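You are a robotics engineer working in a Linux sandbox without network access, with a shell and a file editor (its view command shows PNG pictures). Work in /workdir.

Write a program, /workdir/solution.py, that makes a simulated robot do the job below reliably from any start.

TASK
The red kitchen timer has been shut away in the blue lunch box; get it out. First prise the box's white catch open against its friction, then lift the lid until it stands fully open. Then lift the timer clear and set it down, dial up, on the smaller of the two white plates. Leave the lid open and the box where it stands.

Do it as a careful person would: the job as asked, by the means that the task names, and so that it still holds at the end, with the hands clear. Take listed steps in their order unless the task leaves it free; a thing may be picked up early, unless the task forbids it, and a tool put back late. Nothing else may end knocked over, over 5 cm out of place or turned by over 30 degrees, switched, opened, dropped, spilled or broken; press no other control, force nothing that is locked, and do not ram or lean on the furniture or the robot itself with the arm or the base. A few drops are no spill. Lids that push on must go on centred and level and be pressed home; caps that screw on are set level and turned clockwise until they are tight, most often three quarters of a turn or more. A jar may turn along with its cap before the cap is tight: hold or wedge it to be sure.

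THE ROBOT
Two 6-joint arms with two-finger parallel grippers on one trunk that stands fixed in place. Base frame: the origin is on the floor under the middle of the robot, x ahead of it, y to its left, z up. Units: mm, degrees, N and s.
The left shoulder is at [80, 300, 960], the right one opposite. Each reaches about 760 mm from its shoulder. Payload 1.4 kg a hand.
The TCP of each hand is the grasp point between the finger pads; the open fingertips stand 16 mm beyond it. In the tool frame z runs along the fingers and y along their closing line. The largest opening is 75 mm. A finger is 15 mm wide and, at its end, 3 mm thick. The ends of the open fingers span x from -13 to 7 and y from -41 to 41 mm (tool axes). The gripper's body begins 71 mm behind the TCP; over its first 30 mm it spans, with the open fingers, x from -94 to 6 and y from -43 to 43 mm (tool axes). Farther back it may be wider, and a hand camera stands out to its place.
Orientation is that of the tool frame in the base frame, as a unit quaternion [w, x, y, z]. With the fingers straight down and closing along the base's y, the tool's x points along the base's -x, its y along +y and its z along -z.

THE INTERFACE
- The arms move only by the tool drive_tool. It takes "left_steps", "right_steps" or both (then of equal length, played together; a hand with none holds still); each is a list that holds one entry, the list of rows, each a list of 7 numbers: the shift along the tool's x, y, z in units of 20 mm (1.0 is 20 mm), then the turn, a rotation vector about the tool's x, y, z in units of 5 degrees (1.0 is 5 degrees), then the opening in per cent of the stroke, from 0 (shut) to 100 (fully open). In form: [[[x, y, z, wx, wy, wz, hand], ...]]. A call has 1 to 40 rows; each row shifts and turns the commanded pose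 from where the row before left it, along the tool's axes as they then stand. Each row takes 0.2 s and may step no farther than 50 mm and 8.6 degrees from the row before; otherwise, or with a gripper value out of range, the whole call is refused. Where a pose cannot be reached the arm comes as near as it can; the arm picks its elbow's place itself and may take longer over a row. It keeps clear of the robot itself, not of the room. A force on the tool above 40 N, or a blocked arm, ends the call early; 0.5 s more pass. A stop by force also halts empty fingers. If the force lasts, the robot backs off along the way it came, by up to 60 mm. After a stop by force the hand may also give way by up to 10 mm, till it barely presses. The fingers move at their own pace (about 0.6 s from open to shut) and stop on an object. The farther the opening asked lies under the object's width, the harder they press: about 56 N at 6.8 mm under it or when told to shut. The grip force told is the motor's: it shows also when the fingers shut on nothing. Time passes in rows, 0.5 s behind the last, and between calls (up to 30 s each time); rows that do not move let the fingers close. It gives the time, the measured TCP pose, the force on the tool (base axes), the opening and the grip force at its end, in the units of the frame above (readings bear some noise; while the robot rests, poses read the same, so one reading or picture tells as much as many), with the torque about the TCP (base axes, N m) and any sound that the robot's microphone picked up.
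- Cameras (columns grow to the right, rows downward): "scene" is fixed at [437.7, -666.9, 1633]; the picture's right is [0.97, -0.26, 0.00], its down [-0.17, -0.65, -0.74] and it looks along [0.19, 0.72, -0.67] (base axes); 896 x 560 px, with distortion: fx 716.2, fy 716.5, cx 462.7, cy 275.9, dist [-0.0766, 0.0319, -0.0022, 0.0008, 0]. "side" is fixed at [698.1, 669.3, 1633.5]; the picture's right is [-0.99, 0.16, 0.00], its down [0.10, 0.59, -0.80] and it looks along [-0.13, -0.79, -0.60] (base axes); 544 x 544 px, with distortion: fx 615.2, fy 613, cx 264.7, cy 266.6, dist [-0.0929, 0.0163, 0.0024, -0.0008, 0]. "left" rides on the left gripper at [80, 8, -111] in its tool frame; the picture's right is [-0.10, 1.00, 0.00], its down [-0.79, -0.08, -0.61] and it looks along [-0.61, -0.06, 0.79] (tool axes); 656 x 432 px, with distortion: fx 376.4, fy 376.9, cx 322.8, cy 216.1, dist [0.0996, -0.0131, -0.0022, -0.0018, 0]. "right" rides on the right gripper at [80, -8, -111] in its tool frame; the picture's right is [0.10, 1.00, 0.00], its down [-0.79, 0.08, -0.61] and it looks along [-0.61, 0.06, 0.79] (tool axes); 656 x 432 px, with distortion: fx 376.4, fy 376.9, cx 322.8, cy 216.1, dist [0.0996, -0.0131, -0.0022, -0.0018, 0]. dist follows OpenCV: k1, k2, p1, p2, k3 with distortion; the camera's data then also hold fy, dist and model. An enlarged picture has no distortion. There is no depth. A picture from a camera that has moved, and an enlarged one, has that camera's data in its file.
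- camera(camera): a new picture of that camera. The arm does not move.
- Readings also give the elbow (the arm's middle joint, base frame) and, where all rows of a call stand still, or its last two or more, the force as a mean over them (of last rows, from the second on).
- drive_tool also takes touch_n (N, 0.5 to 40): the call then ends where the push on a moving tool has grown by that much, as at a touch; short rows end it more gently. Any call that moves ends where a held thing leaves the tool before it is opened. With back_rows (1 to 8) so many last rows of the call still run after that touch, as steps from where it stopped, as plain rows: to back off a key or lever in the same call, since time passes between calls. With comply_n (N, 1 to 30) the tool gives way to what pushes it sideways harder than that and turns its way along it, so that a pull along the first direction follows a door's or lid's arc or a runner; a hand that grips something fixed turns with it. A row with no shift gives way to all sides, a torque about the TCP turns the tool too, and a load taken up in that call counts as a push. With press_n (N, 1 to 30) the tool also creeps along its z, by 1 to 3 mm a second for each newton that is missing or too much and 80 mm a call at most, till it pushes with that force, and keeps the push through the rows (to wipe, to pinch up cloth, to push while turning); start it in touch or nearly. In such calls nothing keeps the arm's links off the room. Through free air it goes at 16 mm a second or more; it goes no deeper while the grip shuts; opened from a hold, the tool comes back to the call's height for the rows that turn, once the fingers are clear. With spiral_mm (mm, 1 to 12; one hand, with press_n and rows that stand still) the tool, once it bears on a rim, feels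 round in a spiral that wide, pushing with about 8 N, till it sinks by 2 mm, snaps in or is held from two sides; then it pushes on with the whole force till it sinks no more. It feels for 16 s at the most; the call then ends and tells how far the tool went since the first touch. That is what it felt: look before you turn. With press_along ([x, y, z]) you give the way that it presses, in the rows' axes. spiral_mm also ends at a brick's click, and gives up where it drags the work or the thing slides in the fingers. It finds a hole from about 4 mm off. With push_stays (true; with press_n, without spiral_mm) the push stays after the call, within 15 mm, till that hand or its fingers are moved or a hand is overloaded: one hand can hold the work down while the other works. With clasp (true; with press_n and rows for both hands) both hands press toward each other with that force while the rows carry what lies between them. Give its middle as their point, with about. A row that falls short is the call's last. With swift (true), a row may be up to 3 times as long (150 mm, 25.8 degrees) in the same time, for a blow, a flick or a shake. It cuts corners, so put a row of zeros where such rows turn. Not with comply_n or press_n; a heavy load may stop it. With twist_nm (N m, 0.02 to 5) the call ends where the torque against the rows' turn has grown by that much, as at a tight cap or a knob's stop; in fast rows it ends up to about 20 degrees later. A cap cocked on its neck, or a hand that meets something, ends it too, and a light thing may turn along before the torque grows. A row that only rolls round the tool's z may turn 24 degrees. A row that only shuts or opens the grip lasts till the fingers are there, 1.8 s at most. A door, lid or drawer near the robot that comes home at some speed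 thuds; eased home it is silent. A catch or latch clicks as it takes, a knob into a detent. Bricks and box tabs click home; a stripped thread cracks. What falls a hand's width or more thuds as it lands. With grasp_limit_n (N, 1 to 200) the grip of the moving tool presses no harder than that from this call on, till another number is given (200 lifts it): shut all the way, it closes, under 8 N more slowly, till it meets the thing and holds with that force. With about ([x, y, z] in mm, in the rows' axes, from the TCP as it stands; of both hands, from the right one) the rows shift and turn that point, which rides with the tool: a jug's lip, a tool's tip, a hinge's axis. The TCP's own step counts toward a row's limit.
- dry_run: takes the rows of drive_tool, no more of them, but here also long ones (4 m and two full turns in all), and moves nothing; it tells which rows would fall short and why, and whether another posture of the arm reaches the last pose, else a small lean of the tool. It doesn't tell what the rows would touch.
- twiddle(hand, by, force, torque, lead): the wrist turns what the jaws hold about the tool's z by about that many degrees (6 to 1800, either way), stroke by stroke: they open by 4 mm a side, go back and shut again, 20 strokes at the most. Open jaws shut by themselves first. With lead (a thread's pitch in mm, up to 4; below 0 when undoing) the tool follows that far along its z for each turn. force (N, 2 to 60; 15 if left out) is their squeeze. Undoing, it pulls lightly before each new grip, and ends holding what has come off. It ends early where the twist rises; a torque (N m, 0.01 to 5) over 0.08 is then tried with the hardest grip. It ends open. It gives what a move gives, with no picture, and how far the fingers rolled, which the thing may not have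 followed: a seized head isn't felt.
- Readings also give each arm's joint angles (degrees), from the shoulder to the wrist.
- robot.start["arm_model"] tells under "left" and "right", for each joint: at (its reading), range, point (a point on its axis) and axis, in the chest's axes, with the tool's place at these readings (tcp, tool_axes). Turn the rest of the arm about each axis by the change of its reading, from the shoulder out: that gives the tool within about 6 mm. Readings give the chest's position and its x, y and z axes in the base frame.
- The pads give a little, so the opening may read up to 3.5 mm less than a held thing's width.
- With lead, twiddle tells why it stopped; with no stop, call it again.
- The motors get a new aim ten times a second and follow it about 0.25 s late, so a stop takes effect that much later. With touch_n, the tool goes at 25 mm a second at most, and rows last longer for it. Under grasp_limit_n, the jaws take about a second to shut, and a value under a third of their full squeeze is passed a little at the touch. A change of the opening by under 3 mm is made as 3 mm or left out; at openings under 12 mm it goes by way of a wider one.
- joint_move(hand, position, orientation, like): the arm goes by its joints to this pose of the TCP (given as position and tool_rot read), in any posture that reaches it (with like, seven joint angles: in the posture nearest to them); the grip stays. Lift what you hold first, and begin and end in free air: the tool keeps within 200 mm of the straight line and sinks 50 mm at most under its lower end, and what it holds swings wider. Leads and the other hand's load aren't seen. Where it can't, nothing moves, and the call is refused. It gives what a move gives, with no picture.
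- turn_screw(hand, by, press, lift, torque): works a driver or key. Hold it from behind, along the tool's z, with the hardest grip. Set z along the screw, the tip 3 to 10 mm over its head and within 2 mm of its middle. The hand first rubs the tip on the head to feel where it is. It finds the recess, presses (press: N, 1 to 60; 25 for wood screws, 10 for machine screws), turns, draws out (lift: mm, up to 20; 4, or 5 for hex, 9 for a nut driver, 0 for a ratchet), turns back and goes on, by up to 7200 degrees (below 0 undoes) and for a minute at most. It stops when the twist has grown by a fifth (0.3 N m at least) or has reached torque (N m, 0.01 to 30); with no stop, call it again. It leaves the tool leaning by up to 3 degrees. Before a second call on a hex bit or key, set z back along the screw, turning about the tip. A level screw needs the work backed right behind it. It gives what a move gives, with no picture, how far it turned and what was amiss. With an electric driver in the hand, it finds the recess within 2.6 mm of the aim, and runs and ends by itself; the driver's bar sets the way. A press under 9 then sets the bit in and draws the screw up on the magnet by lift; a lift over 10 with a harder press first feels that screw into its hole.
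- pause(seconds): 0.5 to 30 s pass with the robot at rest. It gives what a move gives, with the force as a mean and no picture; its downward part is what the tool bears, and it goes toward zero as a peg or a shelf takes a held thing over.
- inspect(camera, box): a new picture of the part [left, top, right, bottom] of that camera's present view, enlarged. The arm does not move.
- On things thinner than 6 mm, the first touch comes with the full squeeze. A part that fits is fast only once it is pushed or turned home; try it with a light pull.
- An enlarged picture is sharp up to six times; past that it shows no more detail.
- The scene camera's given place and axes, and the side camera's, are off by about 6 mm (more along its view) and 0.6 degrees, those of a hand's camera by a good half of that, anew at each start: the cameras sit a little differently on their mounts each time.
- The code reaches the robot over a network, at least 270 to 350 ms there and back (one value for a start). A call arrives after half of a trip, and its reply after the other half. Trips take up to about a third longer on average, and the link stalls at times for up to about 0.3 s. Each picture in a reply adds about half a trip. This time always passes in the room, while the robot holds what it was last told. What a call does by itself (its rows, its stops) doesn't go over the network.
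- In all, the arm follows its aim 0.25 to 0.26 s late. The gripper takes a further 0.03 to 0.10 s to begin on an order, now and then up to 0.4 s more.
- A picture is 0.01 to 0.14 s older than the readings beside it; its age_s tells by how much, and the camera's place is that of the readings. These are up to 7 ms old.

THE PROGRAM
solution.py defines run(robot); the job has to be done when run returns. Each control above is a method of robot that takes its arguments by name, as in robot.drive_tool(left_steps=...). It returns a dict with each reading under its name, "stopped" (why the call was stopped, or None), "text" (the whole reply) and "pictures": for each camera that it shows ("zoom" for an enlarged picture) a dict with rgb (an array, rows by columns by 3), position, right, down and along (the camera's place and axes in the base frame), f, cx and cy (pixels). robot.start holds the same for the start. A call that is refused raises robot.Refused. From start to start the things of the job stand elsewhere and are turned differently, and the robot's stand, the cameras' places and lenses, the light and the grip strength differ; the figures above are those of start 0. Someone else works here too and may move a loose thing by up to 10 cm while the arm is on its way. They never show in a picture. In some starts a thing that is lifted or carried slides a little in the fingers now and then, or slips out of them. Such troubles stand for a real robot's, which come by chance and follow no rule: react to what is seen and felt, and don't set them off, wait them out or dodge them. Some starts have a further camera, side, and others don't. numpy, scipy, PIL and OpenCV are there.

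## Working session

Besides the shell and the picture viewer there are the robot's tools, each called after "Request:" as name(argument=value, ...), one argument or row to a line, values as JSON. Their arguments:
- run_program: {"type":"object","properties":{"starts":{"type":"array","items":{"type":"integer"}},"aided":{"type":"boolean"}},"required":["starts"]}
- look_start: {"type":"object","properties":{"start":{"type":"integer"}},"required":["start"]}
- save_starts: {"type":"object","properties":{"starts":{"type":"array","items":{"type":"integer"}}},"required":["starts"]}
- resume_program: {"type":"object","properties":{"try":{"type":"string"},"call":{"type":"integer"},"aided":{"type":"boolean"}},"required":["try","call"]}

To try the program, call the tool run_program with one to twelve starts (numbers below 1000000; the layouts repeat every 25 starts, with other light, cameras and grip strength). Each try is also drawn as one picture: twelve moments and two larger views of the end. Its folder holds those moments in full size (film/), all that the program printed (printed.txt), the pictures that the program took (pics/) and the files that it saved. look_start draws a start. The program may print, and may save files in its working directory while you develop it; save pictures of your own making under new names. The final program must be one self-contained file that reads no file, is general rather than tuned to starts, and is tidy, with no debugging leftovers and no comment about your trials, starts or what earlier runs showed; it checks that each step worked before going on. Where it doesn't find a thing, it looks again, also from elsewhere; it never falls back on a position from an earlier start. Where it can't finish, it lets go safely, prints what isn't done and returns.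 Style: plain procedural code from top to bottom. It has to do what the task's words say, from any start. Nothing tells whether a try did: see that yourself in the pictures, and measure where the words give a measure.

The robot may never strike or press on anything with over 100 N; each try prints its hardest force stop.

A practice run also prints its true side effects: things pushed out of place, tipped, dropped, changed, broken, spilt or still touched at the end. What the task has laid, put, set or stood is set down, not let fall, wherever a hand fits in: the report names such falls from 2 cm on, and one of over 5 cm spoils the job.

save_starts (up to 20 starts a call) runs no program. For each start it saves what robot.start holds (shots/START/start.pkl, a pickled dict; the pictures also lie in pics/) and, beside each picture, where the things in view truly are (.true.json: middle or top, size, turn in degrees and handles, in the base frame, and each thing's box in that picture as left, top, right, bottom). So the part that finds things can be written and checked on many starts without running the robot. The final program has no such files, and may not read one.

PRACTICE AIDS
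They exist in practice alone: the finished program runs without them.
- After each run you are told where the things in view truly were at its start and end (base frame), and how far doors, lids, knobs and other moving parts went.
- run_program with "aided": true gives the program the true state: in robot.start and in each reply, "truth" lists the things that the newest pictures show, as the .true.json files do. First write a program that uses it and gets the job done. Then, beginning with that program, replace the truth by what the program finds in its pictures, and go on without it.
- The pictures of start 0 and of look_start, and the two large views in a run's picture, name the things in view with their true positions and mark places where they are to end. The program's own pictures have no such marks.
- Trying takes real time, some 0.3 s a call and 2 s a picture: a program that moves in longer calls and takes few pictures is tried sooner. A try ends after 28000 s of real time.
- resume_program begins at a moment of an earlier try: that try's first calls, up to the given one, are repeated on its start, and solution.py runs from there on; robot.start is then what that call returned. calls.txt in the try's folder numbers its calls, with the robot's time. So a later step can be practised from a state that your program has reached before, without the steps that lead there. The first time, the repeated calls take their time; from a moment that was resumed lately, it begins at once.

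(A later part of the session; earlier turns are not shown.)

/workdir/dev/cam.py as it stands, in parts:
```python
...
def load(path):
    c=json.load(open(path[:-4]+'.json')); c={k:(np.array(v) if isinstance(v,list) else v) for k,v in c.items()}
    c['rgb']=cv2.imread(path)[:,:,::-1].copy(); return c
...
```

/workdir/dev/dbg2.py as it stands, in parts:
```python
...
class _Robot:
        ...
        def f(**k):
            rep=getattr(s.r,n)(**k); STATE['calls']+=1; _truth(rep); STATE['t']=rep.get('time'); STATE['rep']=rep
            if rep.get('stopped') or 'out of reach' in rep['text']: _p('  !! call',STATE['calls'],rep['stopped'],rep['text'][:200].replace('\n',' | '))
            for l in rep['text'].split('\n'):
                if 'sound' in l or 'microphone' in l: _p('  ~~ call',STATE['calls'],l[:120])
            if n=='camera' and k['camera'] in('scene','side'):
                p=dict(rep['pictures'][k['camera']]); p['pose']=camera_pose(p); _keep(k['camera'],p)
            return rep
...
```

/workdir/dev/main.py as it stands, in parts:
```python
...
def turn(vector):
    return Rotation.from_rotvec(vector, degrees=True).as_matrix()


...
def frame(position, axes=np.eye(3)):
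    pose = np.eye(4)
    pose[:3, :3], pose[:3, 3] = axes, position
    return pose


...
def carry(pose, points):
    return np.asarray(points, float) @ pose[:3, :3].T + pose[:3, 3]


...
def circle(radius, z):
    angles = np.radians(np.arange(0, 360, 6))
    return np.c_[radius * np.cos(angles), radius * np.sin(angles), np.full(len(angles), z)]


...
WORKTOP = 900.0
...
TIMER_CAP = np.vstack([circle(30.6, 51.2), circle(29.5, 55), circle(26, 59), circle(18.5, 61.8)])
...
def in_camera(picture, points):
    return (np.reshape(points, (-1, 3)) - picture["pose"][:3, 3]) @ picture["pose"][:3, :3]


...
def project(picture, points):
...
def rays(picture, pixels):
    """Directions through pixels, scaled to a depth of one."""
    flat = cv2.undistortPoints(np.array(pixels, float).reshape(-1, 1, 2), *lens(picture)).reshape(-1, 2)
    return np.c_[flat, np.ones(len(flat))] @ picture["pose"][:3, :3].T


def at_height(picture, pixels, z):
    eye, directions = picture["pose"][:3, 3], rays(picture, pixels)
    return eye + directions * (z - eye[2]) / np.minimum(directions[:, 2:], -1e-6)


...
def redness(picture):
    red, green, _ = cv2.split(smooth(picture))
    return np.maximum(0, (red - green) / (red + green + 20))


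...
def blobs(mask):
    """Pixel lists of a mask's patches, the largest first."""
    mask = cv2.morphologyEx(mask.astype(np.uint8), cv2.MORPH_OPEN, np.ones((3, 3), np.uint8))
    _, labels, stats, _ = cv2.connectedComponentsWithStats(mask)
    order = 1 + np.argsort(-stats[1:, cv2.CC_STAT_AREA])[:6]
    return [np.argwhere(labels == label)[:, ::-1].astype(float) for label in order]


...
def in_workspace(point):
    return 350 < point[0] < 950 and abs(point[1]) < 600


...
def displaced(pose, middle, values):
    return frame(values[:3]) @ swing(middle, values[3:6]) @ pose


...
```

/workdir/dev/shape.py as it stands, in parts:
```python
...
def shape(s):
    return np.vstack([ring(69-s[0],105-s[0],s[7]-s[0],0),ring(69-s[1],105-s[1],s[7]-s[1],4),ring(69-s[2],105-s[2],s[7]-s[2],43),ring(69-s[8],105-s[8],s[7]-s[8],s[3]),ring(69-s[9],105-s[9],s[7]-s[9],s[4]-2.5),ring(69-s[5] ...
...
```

View /tmp/a.png

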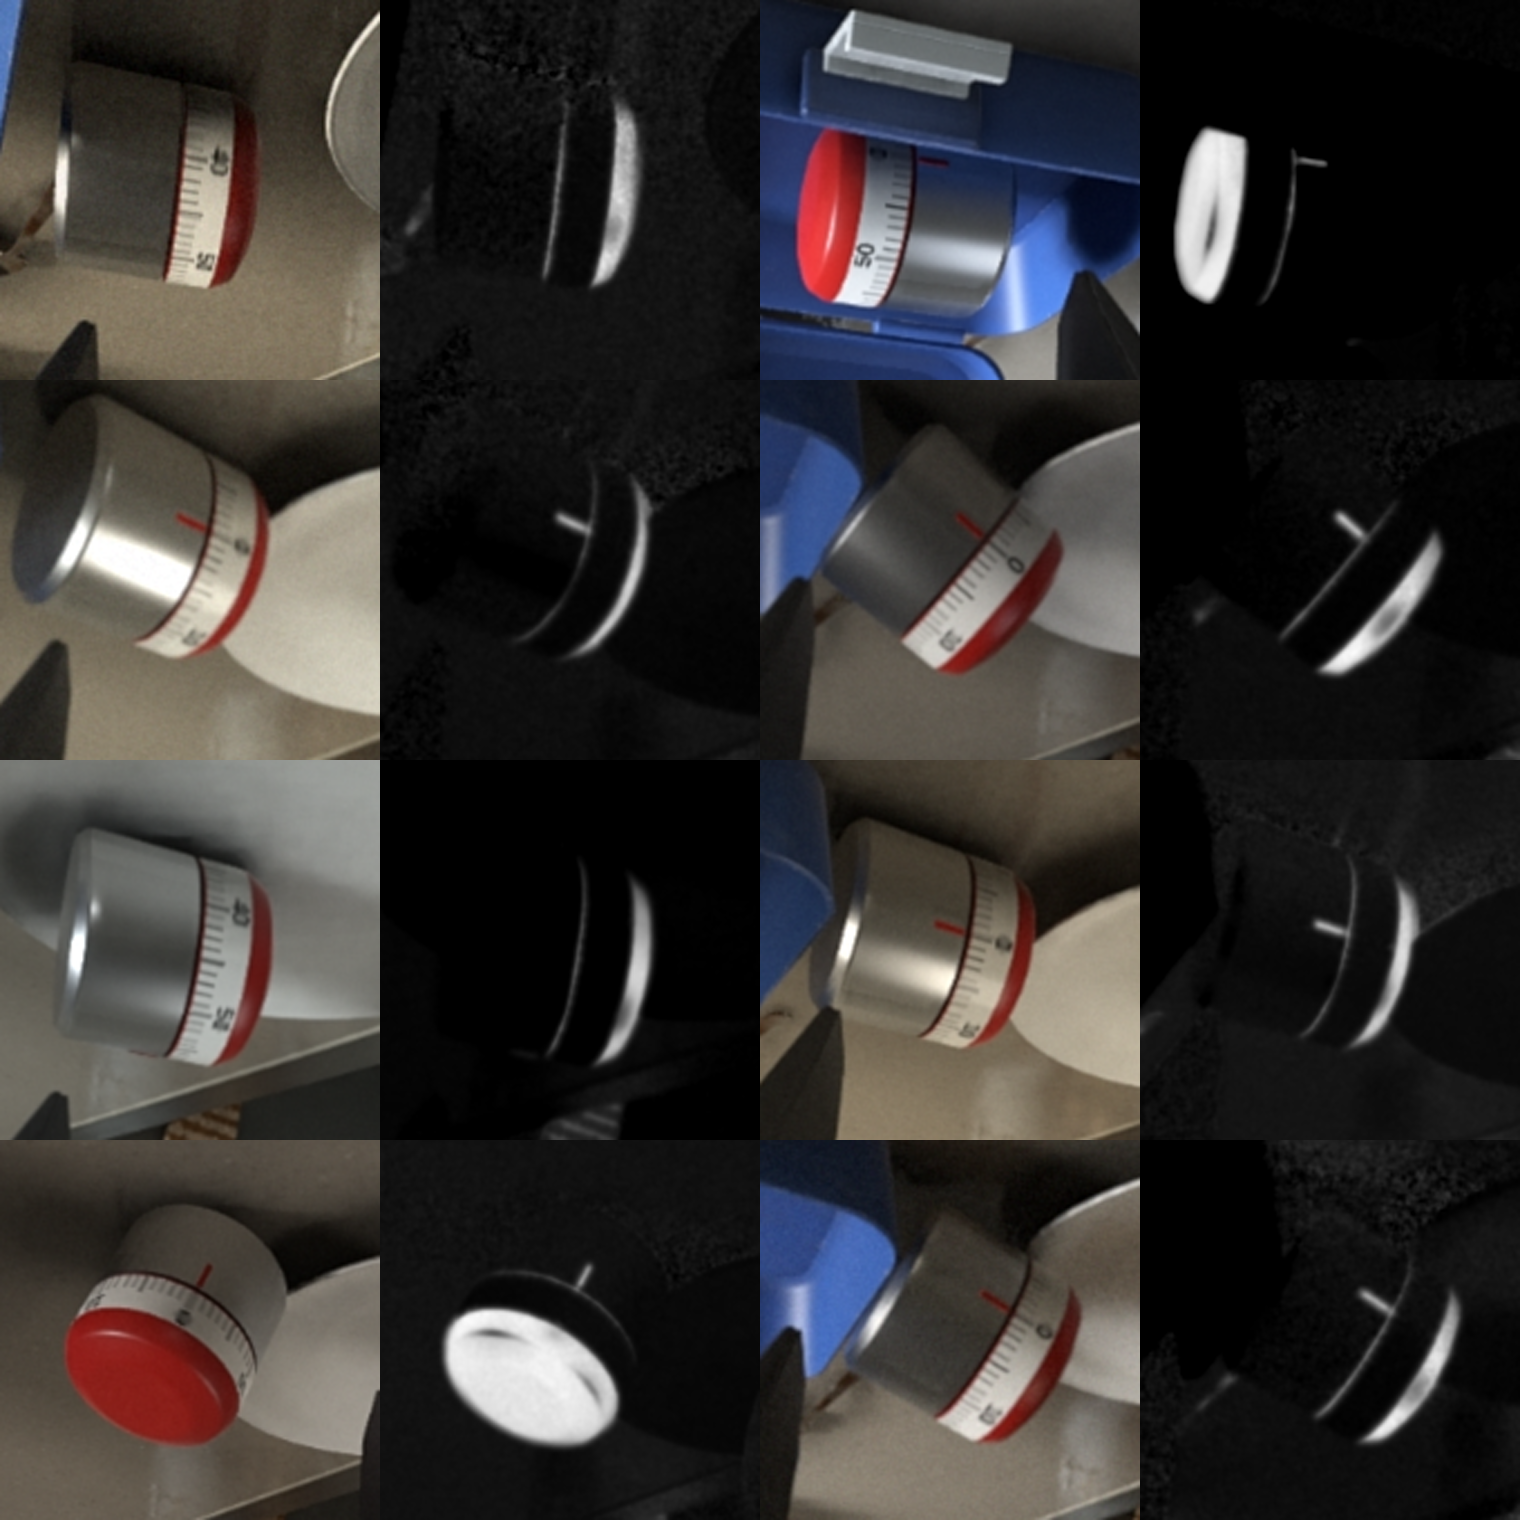

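```bash
cd /workdir/dev; cat > t15.py <<'EOF'
import pickle,glob,sys,time,numpy as np,cv2
from main import *
from scipy.optimize import minimize
np.set_printoptions(precision=2,suppress=True,linewidth=200)
TIMER_SLICES=[(np.vstack([circle(30.6, low), circle(30.6, high)]), red) for low, high, red in ((34, 35.5, 160), (35.5, 51.2, 0))] + [(TIMER_CAP, 255)]
TIMER_SLICES=[(np.vstack([circle(31, 20), circle(31, 34)]), 0)]+TIMER_SLICES

def paint_timer(picture, pose):
    """What is red on the timer at this pose, as the camera would show it."""
    eye = carry(np.linalg.inv(pose), picture["pose"][:3, 3])[2]
    image = np.zeros(picture["rgb"].shape[:2], np.uint8)
    for body, red in sorted(TIMER_SLICES, key=lambda part: -abs(np.clip(eye, part[0][0, 2], part[0][-1, 2]) - eye)):
        cv2.fillConvexPoly(image, cv2.convexHull(np.int32(16 * project(picture, carry(pose, body)))), red, cv2.LINE_AA, 4)
    return cv2.GaussianBlur(image, (0, 0), 1.2).astype(np.float32)

def see_fallen_timer(picture):
    red, eye = np.clip(redness(picture) - 0.08, 0, 0.35), picture["pose"][:3, 3]
    for pixels in blobs(red > 0.17):
        pixel = pixels.mean(axis=0)
        top = at_height(picture, pixel, WORKTOP + 50)[0]
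        if not in_workspace(top) or len(pixels) < 100:
            continue
        window = cv2.getRectSubPix(cv2.GaussianBlur(red, (0, 0), 1.0), (241, 241), pixel)

        def match(values):
            place = eye + (top - eye) * (1 + values[2] / 200)
            attitude = frame([0, 0, 0], turn([values[0], values[1], 0])) @ frame([0, 0, -TIMER_CAP[0, 2]])
            template = cv2.getRectSubPix(paint_timer(picture, frame(place) @ attitude), (161, 161), pixel)
            _, score, _, corner = cv2.minMaxLoc(cv2.matchTemplate(window, template, cv2.TM_CCORR_NORMED))
            return score, frame(eye + rays(picture, pixel + corner - 40)[0] * in_camera(picture, place)[0, 2]) @ attitude

        values = max((lean for lean in np.mgrid[-96:97:12, -96:97:12, :1].reshape(3, -1).T if np.linalg.norm(lean) < 100), key=lambda values: match(values)[0])
        for step in (8, 8, 4, 4, 2, 2):
            values = max(values + step * np.mgrid[-1:2, -1:2, -1:2].reshape(3, -1).T, key=lambda values: match(values)[0])
        return match(values)+(values,)
    return None
if __name__=='__main__':
  for d in sorted(sum([glob.glob('../runs/'+a) for a in sys.argv[1:]],[])):
    L=pickle.load(open(d+'/log.pkl','rb'))
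    c=[(t,p,e) for t,p,e in L if any(f[0]=='see_timer' for f in e.get('fits',[]))]
    off=None
    for t,p,e in c:
        T=e['truth']; 
        if 'dial' not in T: continue
        ax=-np.array(T['dial']['axis']); mid=np.array(T['kitchen timer']['centre'])+14*ax
        t0=time.time(); f=see_fallen_timer(p)
        if f is None: print(d[8:],t,None); continue
        s,pose,v=f
        up=[f[2] for f in e['fits'] if f[0]=='see_timer'][0]
        print(d[8:],t,'%.2f'%s,v,'tilt',T['kitchen timer']['tilt'],'err %.0f'%np.degrees(np.arccos(min(1,pose[:3,2]@ax/np.linalg.norm(ax)))),'mid',(carry(pose,[0,0,31])-mid).round(0),'upright fit',None if up is None else (up+[0,0,31]-mid).round(0),'%.1fs'%(time.time()-t0))
EOF
python3 t15.py '019*'
```

```text
019_start52 r47 0.99 [-2 -2 -2] tilt 0 err 3 mid [  7. -13.  -5.] upright fit [ -4. -13.   0.] 1.0s
019_start52 r50 0.98 [ 0 -2 -4] tilt 0 err 2 mid [  9. -12.  -4.] upright fit [ -2. -13.  -1.] 1.0s
019_start52 r67 0.99 [ 0 -2  0] tilt 0 err 2 mid [  9. -10.  -6.] upright fit [ -5. -11.   0.] 1.1s
019_start52 r71 0.98 [ 0 -2 -6] tilt 0 err 2 mid [  8. -10.  -4.] upright fit [ -2. -11.  -1.] 1.0s
019_start52 r94 0.86 [-94  -4   2] tilt 90 err 10 mid [-45. -54.  19.] upright fit None 1.0s
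019_start52 r99 0.97 [-92 -14  28] tilt 90 err 4 mid [ -6. -17.   4.] upright fit None 1.3s
019_start52 r104 0.97 [-92 -14  28] tilt 90 err 4 mid [ -5. -17.   4.] upright fit None 1.4s
019_start53 r49 0.99 [-2 -2  2] tilt 0 err 3 mid [ 40. -10.  -7.] upright fit [ 30. -12.  -3.] 1.0s
019_start53 r52 0.98 [ 0 -2  0] tilt 0 err 2 mid [40. -8. -6.] upright fit [31. -9. -3.] 1.0s
019_start53 r74 0.97 [90  2 28] tilt 90 err 2 mid [27. -8. -1.] upright fit None 1.0s
019_start54 r45 0.99 [-2  0 -4] tilt 0 err 2 mid [ -5. -20.  -3.] upright fit [-10. -20.  -1.] 1.0s
019_start54 r48 0.98 [ 0  0 -8] tilt 0 err 0 mid [ -4. -20.  -3.] upright fit [ -7. -20.  -2.] 1.0s
019_start54 r67 None
019_start54 r75 0.92 [-92   6  12] tilt 90 err 2 mid [-14. -27.   7.] upright fit None 1.0s
019_start54 r80 0.92 [-92   6  14] tilt 90 err 2 mid [-15. -28.   7.] upright fit None 1.0s
019_start55 r55 0.99 [ 0  0 -2] tilt 0 err 0 mid [-2. 11. -5.] upright fit [-7. 10. -3.] 1.0s
019_start55 r59 0.98 [ 0  0 -8] tilt 0 err 0 mid [-1. 13. -4.] upright fit [-6. 11. -2.] 1.0s
019_start55 r81 0.94 [18  2 28] tilt 0 err 18 mid [135. 172. -62.] upright fit None 1.0s
019_start55 r86 0.88 [  4  -8 -28] tilt 0 err 9 mid [ 79.  69. -28.] upright fit [-5. 13. -4.] 1.0s
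019_start55 l97 0.95 [ -4  -8 -28] tilt 0 err 9 mid [ 54. -19. -24.] upright fit [-10.  16.   3.] 1.0s
019_start55 l100 0.79 [-10 -20 -28] tilt 0 err 22 mid [115. -48. -29.] upright fit [-10.  16.   4.] 1.0s
019_start55 l122 0.99 [ 0  0 -4] tilt 0 err 0 mid [ 3. 11. -5.] upright fit [-4. 12. -2.] 1.0s
019_start56 r45 0.99 [ 0  0 -2] tilt 0 err 0 mid [ 14. -16.  -5.] upright fit [  8. -17.  -2.] 1.0s
019_start56 r48 0.98 [ 0  0 -4] tilt 0 err 0 mid [ 13. -15.  -3.] upright fit [  9. -16.  -2.] 1.0s
019_start56 r71 0.99 [26 -6  0] tilt 27 err 1 mid [ 17. -14.  -7.] upright fit None 1.0s
019_start56 r76 0.99 [26 -4 -4] tilt 27 err 1 mid [ 13. -14.  -6.] upright fit None 1.0s
019_start56 r81 0.99 [26 -4 -4] tilt 27 err 1 mid [ 13. -14.  -6.] upright fit None 1.0s
019_start58 r50 0.99 [-2 -2 -2] tilt 0 err 3 mid [16. -2. -5.] upright fit [ 6. -3. -1.] 1.0s
019_start58 r53 0.98 [ 0 -2 -6] tilt 0 err 2 mid [17. -2. -4.] upright fit [ 9. -3. -1.] 0.9s
019_start58 r74 0.99 [22  0 -4] tilt 23 err 1 mid [10. -2. -6.] upright fit None 1.0s
019_start58 r79 0.99 [22  0 -6] tilt 23 err 1 mid [13.  0. -5.] upright fit None 1.0s
019_start58 r84 0.99 [22  0 -6] tilt 23 err 1 mid [13. -0. -5.] upright fit None 1.1s
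019_start59 r55 0.99 [-2 -2  0] tilt 0 err 3 mid [ 3. -6. -6.] upright fit [-7. -7. -2.] 1.0s
019_start59 r58 0.98 [-2 -2 -4] tilt 0 err 3 mid [ 6. -7. -5.] upright fit [-3. -8. -2.] 1.0s
019_start59 r79 0.93 [-60  -4  -4] tilt 61 err 1 mid [ 3. -1. -9.] upright fit None 1.0s
019_start59 r84 0.96 [-60  -6  -4] tilt 61 err 3 mid [ 6. -0. -7.] upright fit None 1.0s
019_start59 r89 0.96 [-60  -6  -2] tilt 61 err 3 mid [ 8.  1. -9.] upright fit None 1.0s
019_start60 r51 0.99 [-2  0 -4] tilt 0 err 2 mid [14. -4. -3.] upright fit [10. -5. -1.] 1.0s
019_start60 r54 0.98 [ 0 -2 -4] tilt 0 err 2 mid [19. -2. -5.] upright fit [11. -4. -2.] 1.0s
019_start60 r74 0.89 [-76 -40  28] tilt 90 err 9 mid [20.  2. -7.] upright fit None 1.0s
019_start60 r79 0.95 [-86 -28  20] tilt 90 err 1 mid [11. -7.  2.] upright fit None 1.0s
019_start60 r84 0.95 [-84 -32  28] tilt 90 err 2 mid [19.  0. -2.] upright fit None 1.0s
019_start61 r48 0.99 [-2 -2 -2] tilt 0 err 3 mid [ 7. -4. -5.] upright fit [-3. -6. -1.] 1.0s
019_start61 r51 0.98 [ 0 -2 -6] tilt 0 err 2 mid [ 9. -2. -4.] upright fit [-1. -5. -2.] 1.0s
019_start61 r71 None
019_start62 r46 0.99 [ 0  0 -4] tilt 0 err 0 mid [-14. -14.  -3.] upright fit [-19. -15.  -1.] 1.0s
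019_start62 r51 0.99 [ 0  0 -8] tilt 0 err 0 mid [-13. -12.  -2.] upright fit [-16. -13.   0.] 1.0s
019_start62 r73 0.79 [24 16 28] tilt 0 err 29 mid [119. 136. -60.] upright fit None 1.0s
019_start62 r78 0.91 [  2 -10 -28] tilt 0 err 10 mid [ 61.  23. -28.] upright fit [-15. -11.  -5.] 1.1s
019_start62 l90 0.96 [ -4  -6 -28] tilt 0 err 7 mid [ 53. -31. -23.] upright fit [-3.  2.  1.] 1.0s
019_start62 l95 0.84 [-12 -16 -28] tilt 0 err 20 mid [ 87. -62. -27.] upright fit [-2.  2.  3.] 1.0s
019_start62 l122 0.99 [ 0  0 -2] tilt 0 err 0 mid [ 8. -2. -7.] upright fit [-1.  1. -3.] 1.0s
019_start63 r45 0.99 [-2 -2 -2] tilt 0 err 3 mid [ 8.  3. -5.] upright fit [-2.  3. -1.] 1.0s
019_start63 r50 0.99 [-2 -2 -2] tilt 0 err 3 mid [ 6.  4. -4.] upright fit [-1.  3. -1.] 1.0s
019_start63 r72 0.91 [-72  -2 -12] tilt 70 err 2 mid [ 1. -2. -4.] upright fit None 1.0s
019_start63 r78 0.95 [-70  -4  -4] tilt 70 err 1 mid [10.  9. -7.] upright fit None 1.0s
019_start63 r85 0.95 [-70  -4  -8] tilt 70 err 1 mid [ 7.  8. -4.] upright fit None 1.0s
019_start64 r56 0.99 [ 0  0 -4] tilt 0 err 0 mid [ 4. -5. -4.] upright fit [ 1. -7. -2.] 1.1s
019_start64 r59 0.98 [ 0 -2  0] tilt 0 err 2 mid [11. -4. -6.] upright fit [ 3. -6. -3.] 1.0s
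019_start64 r82 0.88 [-92 -10  28] tilt 90 err 3 mid [ -9. -31.   5.] upright fit None 1.1s
019_start64 r88 0.93 [-90 -12  20] tilt 90 err 1 mid [ -8. -16.   5.] upright fit None 1.0s
019_start64 r94 0.94 [-90 -14  28] tilt 90 err 2 mid [  0. -12.   1.] upright fit None 1.0s
```

```bash
cd /workdir/dev; cat > t15.py <<'EOF'
import pickle,glob,sys,time,numpy as np,cv2
from main import *
cv2.setNumThreads(1)
np.set_printoptions(precision=2,suppress=True,linewidth=200)
CAP_BASE=np.array([0,0,51.2])
TIMER_SLICES=[(np.vstack([circle(30.4, low), circle(30.4, high)]), red) for low, high, red in ((20, 34, 0), (34, 35.5, 160), (35.5, 51.2, 0))] + [(TIMER_CAP, 255)]
LT=cv2.LINE_8
def paint_timer(picture, pose):
    """What is red on the timer at this pose, as the camera would show it."""
    eye = carry(np.linalg.inv(pose), picture["pose"][:3, 3])[2]
    image = np.zeros(picture["rgb"].shape[:2], np.uint8)
    for body, red in sorted(TIMER_SLICES, key=lambda part: -abs(np.clip(eye, part[0][0, 2], part[0][-1, 2]) - eye)):
        cv2.fillConvexPoly(image, cv2.convexHull(np.int32(16 * project(picture, carry(pose, body)))), red, LT, 4)
    return cv2.GaussianBlur(image, (0, 0), 1.2).astype(np.float32)

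def match_timer(picture, red, pose, change):
    """Tilt a pose of the timer and change its distance, then slide it across the picture to where it fits best. Gives the fit and that pose."""
    eye, top = picture["pose"][:3, 3], carry(pose, CAP_BASE)
    pose = displaced(pose, top, np.r_[(top - eye) * change[2] / 200, pose[:3, :2] @ change[:2]])
    top = carry(pose, CAP_BASE)
    pixel = project(picture, top)[0]
    template = cv2.getRectSubPix(paint_timer(picture, pose), (161, 161), pixel)
    _, score, _, corner = cv2.minMaxLoc(cv2.matchTemplate(cv2.getRectSubPix(red, (241, 241), pixel), template, cv2.TM_CCORR_NORMED))
    return score, frame(eye + rays(picture, pixel + corner - 40)[0] * in_camera(picture, top)[0, 2] - top) @ pose

def see_fallen_timer(picture):
    red = cv2.GaussianBlur(np.clip(redness(picture) - 0.08, 0, 0.4), (0, 0), 1.0)
    leans = [lean for lean in np.mgrid[-96:97:16, -96:97:16, :1].reshape(3, -1).T if np.linalg.norm(lean) < 105]
    changes = np.mgrid[-1:2, -1:2, -1:2].reshape(3, -1).T
    out=None
    for pixels in blobs(red > 0.15):
        pose = frame(at_height(picture, pixels.mean(axis=0), WORKTOP + 55)[0] - CAP_BASE)
        if not in_workspace(pose[:3,3]) or len(pixels) < 100:
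            continue
        for trials in [leans] + [step * changes for step in (16, 16, 12, 8, 6, 4, 2, 1)]:
            score, pose = max((match_timer(picture, red, pose, change) for change in trials), key=lambda fit: fit[0])
        out=out or (score,pose)
        if score>0.85: return score,pose
    return out
def one(d):
    L=pickle.load(open(d+'/log.pkl','rb')); o=[]
    c=[(t,p,e) for t,p,e in L if any(f[0]=='see_timer' for f in e.get('fits',[]))]
    for t,p,e in c:
        T=e['truth']; 
        if 'dial' not in T: continue
        ax=-np.array(T['dial']['axis']); mid=np.array(T['kitchen timer']['centre'])+14*ax
        t0=time.time(); f=see_fallen_timer(p)
        up=[f[2] for f in e['fits'] if f[0]=='see_timer'][0]
        if f is None: print(d[8:],t,None,up); continue
        s,pose=f
        err=np.degrees(np.arccos(min(1,pose[:3,2]@ax/np.linalg.norm(ax))))
        df=None if up is None else carry(pose,[0,0,37])-up-[0,0,37]
        if df is None or s<0.96 or err>5 or np.linalg.norm(df)>5:
            print(d[8:],t,'%.2f'%s,'tilt',T['kitchen timer']['tilt'],'err %.0f'%err,'mid',(carry(pose,[0,0,31])-mid).round(0),'vs upright fit',None if up is None else df.round(0),'%.1fs'%(time.time()-t0),flush=True)
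        if df is not None: o.append(np.r_[df,err,s,np.linalg.norm(mid-p['pose'][:3,3])])
    return o
if __name__=='__main__':
    import multiprocessing as mp
    R=np.array(sum(mp.Pool(2).map(one,sorted(sum([glob.glob('../runs/'+a) for a in sys.argv[1:]],[]))),[]))
    for m in (R[:,5]<235,R[:,5]>=235): print(m.sum(),R[m].mean(0),R[m].std(0))
EOF
OMP_NUM_THREADS=1 python3 t15.py '019*' '018*' '017*' '016*'
```

```text
016_start12 r45 0.99 tilt 0 err 1 mid [18. -2. -2.] vs upright fit [ 7.  1. -3.] 1.5s
017_start18 r48 0.98 tilt 0 err 1 mid [ 8. 19. -6.] vs upright fit [ 6.  1. -2.] 1.4s
016_start12 r48 0.99 tilt 0 err 1 mid [19. -0. -1.] vs upright fit [ 5.  1. -2.] 1.5s
016_start12 r73 0.98 tilt 0 err 0 mid [22.  4. -4.] vs upright fit [ 6.  4. -3.] 1.5s
017_start19 r47 0.99 tilt 0 err 0 mid [12. 10. -6.] vs upright fit [ 9.  3. -5.] 1.4s
016_start13 r42 0.99 tilt 0 err 1 mid [ 9. -0. -3.] vs upright fit [ 7.  1. -3.] 1.5s
017_start19 r50 0.98 tilt 0 err 1 mid [11.  8. -4.] vs upright fit [ 7.  3. -2.] 1.4s
016_start13 r45 0.99 tilt 0 err 1 mid [ 8.  3. -2.] vs upright fit [ 5.  1. -2.] 1.5s
017_start19 r75 0.98 tilt 0 err 0 mid [10. 17. -6.] vs upright fit [ 8.  7. -5.] 1.4s
017_start25 r48 0.99 tilt 0 err 2 mid [ 0. -1. -5.] vs upright fit [ 7.  0. -3.] 1.4s
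016_start14 r47 0.99 tilt 0 err 2 mid [14.  4. -3.] vs upright fit [10.  2. -4.] 1.5s
017_start25 r51 0.98 tilt 0 err 1 mid [ 1.  2. -6.] vs upright fit [ 6.  0. -2.] 1.4s
016_start14 r51 0.98 tilt 0 err 2 mid [13.  6. -2.] vs upright fit [ 9.  3. -3.] 1.5s
017_start25 r72 0.98 tilt 0 err 1 mid [ 7.  5. -3.] vs upright fit [ 5.  3. -2.] 1.4s
016_start14 r78 0.98 tilt 0 err 0 mid [12. 17. -4.] vs upright fit [ 7.  6. -4.] 1.5s
017_start26 r47 0.99 tilt 0 err 1 mid [ 16. -12.  -5.] vs upright fit [ 5.  1. -2.] 1.2s
017_start26 r51 0.99 tilt 0 err 1 mid [ 18. -13.  -4.] vs upright fit [ 4.  1. -3.] 1.0s
016_start15 r44 0.99 tilt 0 err 2 mid [26.  7. -2.] vs upright fit [10.  3. -4.] 1.5s
016_start15 r47 0.98 tilt 0 err 2 mid [26.  8. -2.] vs upright fit [ 9.  3. -3.] 1.5s
017_start26 l85 0.99 tilt 0 err 2 mid [ 19. -14.  -5.] vs upright fit [10. -7. -5.] 1.0s
016_start15 r78 0.98 tilt 0 err 0 mid [ 4.  1. -2.] vs upright fit [ 5.  4. -3.] 1.5s
017_start26 l88 0.98 tilt 0 err 2 mid [ 17. -16.  -3.] vs upright fit [ 9. -6. -4.] 1.0s
017_start26 l108 0.99 tilt 0 err 1 mid [ 21. -10.  -5.] vs upright fit [ 7. -2. -3.] 1.0s
016_start16 r41 0.99 tilt 0 err 1 mid [-12.  -0.  -3.] vs upright fit [ 7.  2. -3.] 1.5s
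017_start27 r47 0.98 tilt 0 err 1 mid [ 2.  9. -6.] vs upright fit [10.  1. -5.] 1.0s
016_start16 r44 0.98 tilt 0 err 0 mid [-12.   2.  -2.] vs upright fit [ 5.  2. -2.] 1.5s
017_start27 r50 0.98 tilt 0 err 2 mid [ 3. 11. -3.] vs upright fit [11.  1. -3.] 1.1s
017_start27 r73 0.98 tilt 0 err 0 mid [-0. 14. -4.] vs upright fit [ 5.  4. -3.] 1.1s
017_start28 r49 0.99 tilt 0 err 1 mid [ 5.  7. -5.] vs upright fit [ 6.  1. -3.] 1.2s
016_start17 r44 0.99 tilt 0 err 1 mid [-1.  1. -2.] vs upright fit [ 8.  2. -3.] 1.5s
017_start28 r52 0.98 tilt 0 err 1 mid [ 8.  6. -4.] vs upright fit [ 6.  1. -2.] 1.1s
016_start17 r47 0.98 tilt 0 err 2 mid [ 0.  1. -1.] vs upright fit [ 8.  2. -3.] 1.5s
017_start28 r76 0.98 tilt 0 err 0 mid [ 8. 15. -5.] vs upright fit [ 4.  3. -2.] 1.0s
017_start29 r47 0.99 tilt 0 err 1 mid [-10.   0.  -5.] vs upright fit [ 6.  1. -3.] 1.0s
016_start17 r71 0.99 tilt 0 err 1 mid [-3. 16. -4.] vs upright fit [ 6.  5. -3.] 1.5s
018_start35 r48 0.98 tilt 0 err 1 mid [12. -7. -5.] vs upright fit [ 6.  1. -2.] 1.3s
018_start35 r51 0.97 tilt 0 err 2 mid [16. -5. -4.] vs upright fit [ 9.  2. -2.] 1.0s
017_start29 r71 0.98 tilt 0 err 0 mid [-8.  1. -1.] vs upright fit [ 5.  4. -3.] 1.5s
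018_start35 r74 0.98 tilt 0 err 1 mid [15. -3. -5.] vs upright fit [ 7.  6. -4.] 1.1s
017_start30 r49 0.99 tilt 0 err 1 mid [ -2. -13.  -5.] vs upright fit [ 8.  2. -3.] 1.1s
017_start30 r53 0.98 tilt 0 err 1 mid [-2. -8. -5.] vs upright fit [ 8.  2. -3.] 1.0s
018_start36 r50 0.98 tilt 0 err 3 mid [11. -4. -6.] vs upright fit [12.  3. -5.] 1.4s
017_start30 r72 0.92 tilt 0 err 5 mid [ -5. -12.  -6.] vs upright fit [ 4. -0. -3.] 1.1s
018_start36 r53 0.97 tilt 0 err 2 mid [ 9. -4. -5.] vs upright fit [ 8.  2. -3.] 1.4s
017_start30 r77 0.97 tilt 0 err 1 mid [-3. -6. -3.] vs upright fit [ 6.  2. -2.] 1.0s
018_start36 r77 0.97 tilt 0 err 2 mid [10.  1. -5.] vs upright fit [ 8.  5. -3.] 1.4s
017_start31 r48 0.99 tilt 0 err 1 mid [15.  3. -5.] vs upright fit [ 5.  1. -2.] 1.1s
018_start37 r45 0.99 tilt 0 err 2 mid [15. -8. -5.] vs upright fit [ 9.  2. -4.] 1.5s
017_start31 r52 0.98 tilt 0 err 1 mid [17.  5. -5.] vs upright fit [ 6.  1. -2.] 1.1s
018_start37 r70 0.98 tilt 0 err 1 mid [17. -4. -5.] vs upright fit [ 5.  4. -2.] 1.5s
017_start31 r92 0.99 tilt 0 err 1 mid [21. 15. -6.] vs upright fit [ 6.  4. -3.] 1.1s
018_start38 r45 0.99 tilt 0 err 2 mid [13.  4. -5.] vs upright fit [12.  2. -5.] 1.5s
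018_start38 r48 0.99 tilt 0 err 1 mid [ 9.  5. -3.] vs upright fit [ 5.  1. -2.] 1.5s
017_start32 r84 0.98 tilt 0 err 3 mid [ 3.  5. -3.] vs upright fit [-6. -5.  3.] 1.2s
018_start39 r47 0.99 tilt 0 err 1 mid [ 4. -4. -7.] vs upright fit [ 8.  2. -4.] 1.5s
017_start32 l96 0.99 tilt 0 err 2 mid [10.  2. -4.] vs upright fit [10. -5. -5.] 1.2s
017_start32 l100 0.99 tilt 0 err 2 mid [ 8.  3. -3.] vs upright fit [ 7. -4. -4.] 1.2s
018_start39 r50 0.98 tilt 0 err 1 mid [ 5. -6. -5.] vs upright fit [ 7.  1. -2.] 1.5s
017_start32 l112 0.98 tilt 0 err 1 mid [ 8.  1. -4.] vs upright fit [ 9. -4. -4.] 1.2s
018_start39 r73 0.98 tilt 0 err 0 mid [ 5. -0. -4.] vs upright fit [ 6.  5. -3.] 1.5s
017_start32 l117 0.98 tilt 0 err 1 mid [ 8.  6. -0.] vs upright fit [ 6. -3. -3.] 1.2s
017_start32 l140 0.99 tilt 0 err 1 mid [12.  5. -8.] vs upright fit [ 8. -2. -4.] 1.2s
018_start40 r51 0.98 tilt 0 err 1 mid [-1.  1. -4.] vs upright fit [ 6.  2. -2.] 1.5s
017_start33 r54 0.98 tilt 0 err 1 mid [-5.  9. -3.] vs upright fit [ 5.  1. -1.] 1.3s
017_start33 r75 0.98 tilt 0 err 1 mid [-7. 16. -3.] vs upright fit [ 8.  7. -5.] 1.4s
018_start41 r47 0.99 tilt 0 err 1 mid [ 14. -18.  -6.] vs upright fit [ 5.  1. -3.] 1.5s
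017_start34 r52 0.99 tilt 0 err 1 mid [16.  3. -6.] vs upright fit [ 6.  1. -2.] 1.5s
018_start41 r50 0.98 tilt 0 err 0 mid [ 15. -15.  -4.] vs upright fit [ 6.  2. -2.] 1.5s
017_start34 r55 0.98 tilt 0 err 1 mid [18.  7. -4.] vs upright fit [ 6.  1. -2.] 1.5s
018_start41 r68 0.98 tilt 0 err 0 mid [ 16. -11.  -8.] vs upright fit None 1.5s
017_start34 r79 0.98 tilt 0 err 0 mid [23.  7. -4.] vs upright fit [ 6.  4. -3.] 1.5s
018_start41 r73 0.98 tilt 0 err 1 mid [21. -6. -6.] vs upright fit [ 7.  5. -3.] 1.5s
019_start52 r47 0.99 tilt 0 err 1 mid [  3. -13.  -3.] vs upright fit [ 7.  1. -3.] 1.5s
018_start41 l84 0.96 tilt 0 err 2 mid [ 24. -17.  -9.] vs upright fit [ 7. -2. -5.] 1.5s
019_start52 r50 0.98 tilt 0 err 2 mid [  9. -13.  -4.] vs upright fit [10.  1. -3.] 1.5s
018_start41 l87 0.94 tilt 0 err 6 mid [ 14. -19.  -7.] vs upright fit [ 2. -2. -5.] 1.4s
018_start41 l106 0.97 tilt 0 err 2 mid [ 22. -18. -10.] vs upright fit [ 7. -2. -5.] 1.0s
019_start52 r67 0.99 tilt 0 err 1 mid [  2. -11.  -3.] vs upright fit [ 7.  0. -3.] 1.5s
018_start42 r46 0.98 tilt 0 err 3 mid [ 8. -5. -7.] vs upright fit [16.  3. -6.] 1.1s
019_start52 r71 0.98 tilt 0 err 1 mid [  6. -11.  -3.] vs upright fit [ 8.  0. -3.] 1.5s
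018_start42 r49 0.98 tilt 0 err 3 mid [ 5. -8. -5.] vs upright fit [12.  3. -5.] 1.0s
018_start42 r75 0.97 tilt 0 err 1 mid [-1. -2. -5.] vs upright fit [ 7.  4. -3.] 1.0s
019_start52 r94 0.86 tilt 90 err 13 mid [-37. -47.  16.] vs upright fit None 1.5s
018_start43 r46 0.99 tilt 0 err 2 mid [-3. -5. -6.] vs upright fit [ 6.  1. -2.] 1.5s
019_start52 r99 0.98 tilt 90 err 1 mid [14. -8. -5.] vs upright fit None 1.5s
018_start43 r49 0.98 tilt 0 err 1 mid [-0. -3. -6.] vs upright fit [ 6.  1. -2.] 1.1s
019_start52 r104 0.98 tilt 90 err 2 mid [13. -9. -5.] vs upright fit None 1.5s
019_start53 r49 0.98 tilt 0 err 2 mid [ 39. -11.  -7.] vs upright fit [ 9.  1. -4.] 1.5s
018_start44 r46 0.99 tilt 0 err 1 mid [12.  7. -9.] vs upright fit [14.  4. -6.] 1.2s
018_start44 r49 0.98 tilt 0 err 2 mid [ 6.  6. -5.] vs upright fit [ 9.  3. -3.] 1.0s
019_start53 r52 0.97 tilt 0 err 2 mid [39. -8. -5.] vs upright fit [ 8.  1. -2.] 1.5s
018_start44 r66 0.99 tilt 0 err 1 mid [ 9.  8. -8.] vs upright fit [10.  3. -5.] 1.0s
019_start53 r74 0.97 tilt 90 err 155 mid [ 65. -45. -21.] vs upright fit None 1.5s
018_start44 r70 0.97 tilt 0 err 1 mid [ 5.  6. -5.] vs upright fit [ 7.  2. -3.] 1.0s
018_start44 r93 0.98 tilt 0 err 0 mid [ 4. 13. -6.] vs upright fit [ 8.  7. -5.] 1.0s
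019_start54 r48 0.98 tilt 0 err 1 mid [ -2. -20.  -4.] vs upright fit [ 5.  1. -2.] 1.5s
018_start50 r49 0.98 tilt 0 err 2 mid [-5. 27. -6.] vs upright fit [ 8.  1. -2.] 1.0s
019_start54 r67 0.86 tilt 90 err 141 mid [530. 600. -22.] vs upright fit None 1.5s
018_start51 r48 0.99 tilt 0 err 1 mid [ 10. -12.  -5.] vs upright fit [ 5.  1. -2.] 1.0s
019_start54 r75 0.91 tilt 90 err 3 mid [-11. -24.   4.] vs upright fit None 1.5s
019_start54 r80 0.90 tilt 90 err 5 mid [-18. -29.   8.] vs upright fit None 1.5s
018_start51 l85 0.99 tilt 0 err 1 mid [ 13. -13.  -5.] vs upright fit [ 9. -6. -5.] 1.0s
018_start51 l89 0.98 tilt 0 err 2 mid [ 12. -15.  -3.] vs upright fit [ 9. -6. -4.] 1.1s
019_start55 r59 0.98 tilt 0 err 0 mid [-1. 13. -4.] vs upright fit [ 5.  2. -2.] 1.1s
018_start51 l109 0.99 tilt 0 err 1 mid [ 14. -10.  -5.] vs upright fit [ 7. -2. -4.] 1.0s
019_start55 r81 0.94 tilt 0 err 18 mid [164. 201. -74.] vs upright fit None 1.0s
019_start59 r55 0.99 tilt 0 err 2 mid [-2. -7. -4.] vs upright fit [ 5.  0. -2.] 1.1s
019_start55 r86 0.96 tilt 0 err 0 mid [ 9. 21. -9.] vs upright fit [14.  8. -5.] 1.2s
019_start55 l97 0.99 tilt 0 err 0 mid [ 0. 10. -2.] vs upright fit [11. -5. -5.] 1.1s
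019_start59 r79 0.93 tilt 61 err 1 mid [ 2. -1. -9.] vs upright fit None 1.1s
019_start55 l100 0.87 tilt 0 err 11 mid [ 53. -15. -13.] vs upright fit [ 62. -31. -17.] 1.5s
019_start59 r84 0.95 tilt 61 err 2 mid [ 2. -4. -5.] vs upright fit None 1.1s
019_start55 l122 0.99 tilt 0 err 0 mid [ 3. 11. -5.] vs upright fit [ 7. -1. -3.] 1.3s
019_start59 r89 0.95 tilt 61 err 2 mid [-3. -6. -2.] vs upright fit None 1.2s
019_start56 r45 0.99 tilt 0 err 1 mid [ 16. -16.  -5.] vs upright fit [ 8.  1. -4.] 1.1s
019_start56 r48 0.98 tilt 0 err 1 mid [ 15. -15.  -5.] vs upright fit [ 7.  2. -3.] 1.2s
019_start60 r54 0.98 tilt 0 err 1 mid [17. -3. -4.] vs upright fit [ 6.  1. -2.] 1.4s
019_start56 r71 0.99 tilt 27 err 0 mid [ 13. -17.  -6.] vs upright fit None 1.2s
019_start60 r74 0.94 tilt 90 err 7 mid [ 46.  47. -25.] vs upright fit None 1.4s
019_start56 r76 0.99 tilt 27 err 2 mid [ 13. -14.  -6.] vs upright fit None 1.2s
019_start60 r79 0.95 tilt 90 err 3 mid [16. -2. -2.] vs upright fit None 1.3s
019_start56 r81 0.99 tilt 27 err 2 mid [ 13. -14.  -6.] vs upright fit None 1.3s
019_start60 r84 0.95 tilt 90 err 1 mid [25.  6. -7.] vs upright fit None 1.2s
019_start58 r50 0.99 tilt 0 err 1 mid [11. -3. -3.] vs upright fit [ 5.  0. -2.] 1.2s
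019_start61 r48 0.99 tilt 0 err 2 mid [ 3. -5. -3.] vs upright fit [ 6.  1. -2.] 1.2s
019_start58 r53 0.98 tilt 0 err 1 mid [14. -3. -3.] vs upright fit [ 5.  1. -1.] 1.2s
019_start61 r51 0.97 tilt 0 err 2 mid [ 9. -3. -4.] vs upright fit [ 9.  3. -2.] 1.2s
019_start58 r74 0.99 tilt 23 err 1 mid [ 9. -3. -6.] vs upright fit None 1.4s
019_start61 r71 None None
019_start62 r46 0.99 tilt 0 err 1 mid [-14. -14.  -4.] vs upright fit [ 5.  1. -2.] 1.2s
019_start58 r79 0.99 tilt 23 err 1 mid [13.  1. -5.] vs upright fit None 1.5s
019_start58 r84 0.99 tilt 23 err 1 mid [12.  0. -5.] vs upright fit None 1.5s
019_start62 r73 0.84 tilt 0 err 24 mid [176. 179. -82.] vs upright fit None 1.1s
019_start62 r78 0.98 tilt 0 err 1 mid [-6. -8. -8.] vs upright fit [10.  3. -3.] 1.1s
019_start62 l90 0.98 tilt 0 err 1 mid [ 9. -5. -5.] vs upright fit [12. -7. -6.] 1.4s
019_start62 l95 0.91 tilt 0 err 7 mid [ 37. -24. -11.] vs upright fit [ 39. -26. -14.] 1.5s
019_start62 l122 0.98 tilt 0 err 1 mid [ 6. -2. -7.] vs upright fit [ 7. -3. -4.] 1.5s
019_start63 r45 0.99 tilt 0 err 2 mid [10.  4. -6.] vs upright fit [11.  2. -4.] 1.5s
019_start63 r50 0.99 tilt 0 err 2 mid [ 6.  4. -4.] vs upright fit [ 7.  1. -3.] 1.4s
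019_start63 r72 0.92 tilt 70 err 3 mid [ 27.  25. -16.] vs upright fit None 1.4s
019_start63 r78 0.95 tilt 70 err 1 mid [ 19.  14. -10.] vs upright fit None 1.4s
019_start63 r85 0.94 tilt 70 err 1 mid [ 7.  8. -5.] vs upright fit None 1.0s
019_start64 r59 0.98 tilt 0 err 1 mid [ 9. -4. -5.] vs upright fit [ 7.  2. -2.] 1.0s
019_start64 r82 0.89 tilt 90 err 2 mid [  2. -13.  -4.] vs upright fit None 0.9s
019_start64 r88 0.94 tilt 90 err 3 mid [ 7. -5. -4.] vs upright fit None 0.9s
019_start64 r94 0.94 tilt 90 err 0 mid [ 4. -9. -2.] vs upright fit None 1.0s
53 [  8.14  -0.28  -2.87   1.84   0.98 202.32] [8.87 5.88 2.59 1.73 0.02 9.78]
91 [  6.42   1.35  -3.04   1.3    0.98 296.91] [ 3.28  3.01  1.46  0.89  0.01 11.82]
```

```bash
cd /workdir/dev; sed -i 's/np.clip(redness(picture) - 0.08, 0, 0.4)/np.clip(redness(picture) - 0.1, 0, 0.18)/; s/(34, 35.5, 160)/(34, 35.6, 220)/; s/blobs(red > 0.15)/blobs(red > 0.13)/; s/if df is None or s<0.96 or err>5 or np.linalg.norm(df)>5:/if df is None or s<0.93 or err>5 or np.linalg.norm(df)>10:/' t15.py; OMP_NUM_THREADS=1 python3 t15.py '019*' | sort
```

```text
019_start52 r104 0.99 tilt 90 err 3 mid [17. -6. -7.] vs upright fit None 1.2s
019_start52 r94 0.83 tilt 90 err 11 mid [-33. -43.  13.] vs upright fit None 1.0s
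019_start52 r99 0.99 tilt 90 err 3 mid [20. -4. -9.] vs upright fit None 1.0s
019_start53 r74 0.97 tilt 90 err 155 mid [ 63. -45. -19.] vs upright fit None 1.0s
019_start54 r67 0.88 tilt 90 err 139 mid [517. 587. -20.] vs upright fit None 0.9s
019_start54 r75 0.88 tilt 90 err 7 mid [ 12.  -8. -12.] vs upright fit None 1.0s
019_start54 r80 0.88 tilt 90 err 6 mid [  3. -14.  -7.] vs upright fit None 0.9s
019_start55 l100 0.87 tilt 0 err 12 mid [ 53. -17. -12.] vs upright fit [ 62. -33. -16.] 1.3s
019_start55 l97 0.99 tilt 0 err 2 mid [-0. 10. -1.] vs upright fit [10. -6. -4.] 0.9s
019_start55 r81 0.93 tilt 0 err 20 mid [152. 190. -67.] vs upright fit None 1.0s
019_start55 r86 0.95 tilt 0 err 2 mid [ 9. 22. -9.] vs upright fit [14.  9. -5.] 1.1s
019_start56 r71 1.00 tilt 27 err 2 mid [ 15. -16.  -5.] vs upright fit None 1.4s
019_start56 r76 0.99 tilt 27 err 1 mid [ 12. -14.  -4.] vs upright fit None 1.1s
019_start56 r81 0.99 tilt 27 err 1 mid [ 13. -13.  -5.] vs upright fit None 1.1s
019_start58 r74 0.99 tilt 23 err 1 mid [ 7. -6. -4.] vs upright fit None 1.5s
019_start58 r79 0.99 tilt 23 err 1 mid [ 9. -2. -3.] vs upright fit None 1.5s
019_start58 r84 0.99 tilt 23 err 1 mid [ 7. -3. -2.] vs upright fit None 1.5s
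019_start59 r79 0.93 tilt 61 err 4 mid [  8.   7. -12.] vs upright fit None 1.4s
019_start59 r84 0.94 tilt 61 err 2 mid [-2. -5. -3.] vs upright fit None 1.4s
019_start59 r89 0.94 tilt 61 err 3 mid [ 9.  2. -8.] vs upright fit None 1.1s
019_start60 r74 0.94 tilt 90 err 11 mid [ 52.  58. -29.] vs upright fit None 1.0s
019_start60 r79 0.95 tilt 90 err 3 mid [ 31.  12. -10.] vs upright fit None 1.0s
019_start60 r84 0.94 tilt 90 err 2 mid [17. -0. -3.] vs upright fit None 1.1s
019_start61 r71 None None
019_start62 l90 0.99 tilt 0 err 2 mid [10. -6. -5.] vs upright fit [13. -8. -6.] 1.0s
019_start62 l95 0.92 tilt 0 err 9 mid [ 37. -25. -10.] vs upright fit [ 39. -27. -13.] 1.0s
019_start62 r73 0.77 tilt 0 err 26 mid [178. 179. -81.] vs upright fit None 1.0s
019_start62 r78 0.98 tilt 0 err 2 mid [-5. -7. -7.] vs upright fit [10.  4. -3.] 1.1s
019_start63 r72 0.91 tilt 70 err 3 mid [ 18.  17. -12.] vs upright fit None 1.0s
019_start63 r78 0.94 tilt 70 err 0 mid [11. 10. -7.] vs upright fit None 1.0s
019_start63 r85 0.93 tilt 70 err 3 mid [16. 14. -9.] vs upright fit None 1.1s
019_start64 r82 0.87 tilt 90 err 4 mid [ 11.   1. -11.] vs upright fit None 1.0s
019_start64 r88 0.92 tilt 90 err 6 mid [14.  1. -9.] vs upright fit None 1.1s
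019_start64 r94 0.92 tilt 90 err 5 mid [ 17.   2. -12.] vs upright fit None 1.1s
15 [ 12.19  -2.92  -3.53   3.06   0.97 203.53] [15.5  10.67  4.38  3.08  0.03 11.84]
19 [  5.23   0.14  -1.93   1.62   0.99 297.55] [ 4.22  3.34  1.64  0.77  0.01 13.96]
```

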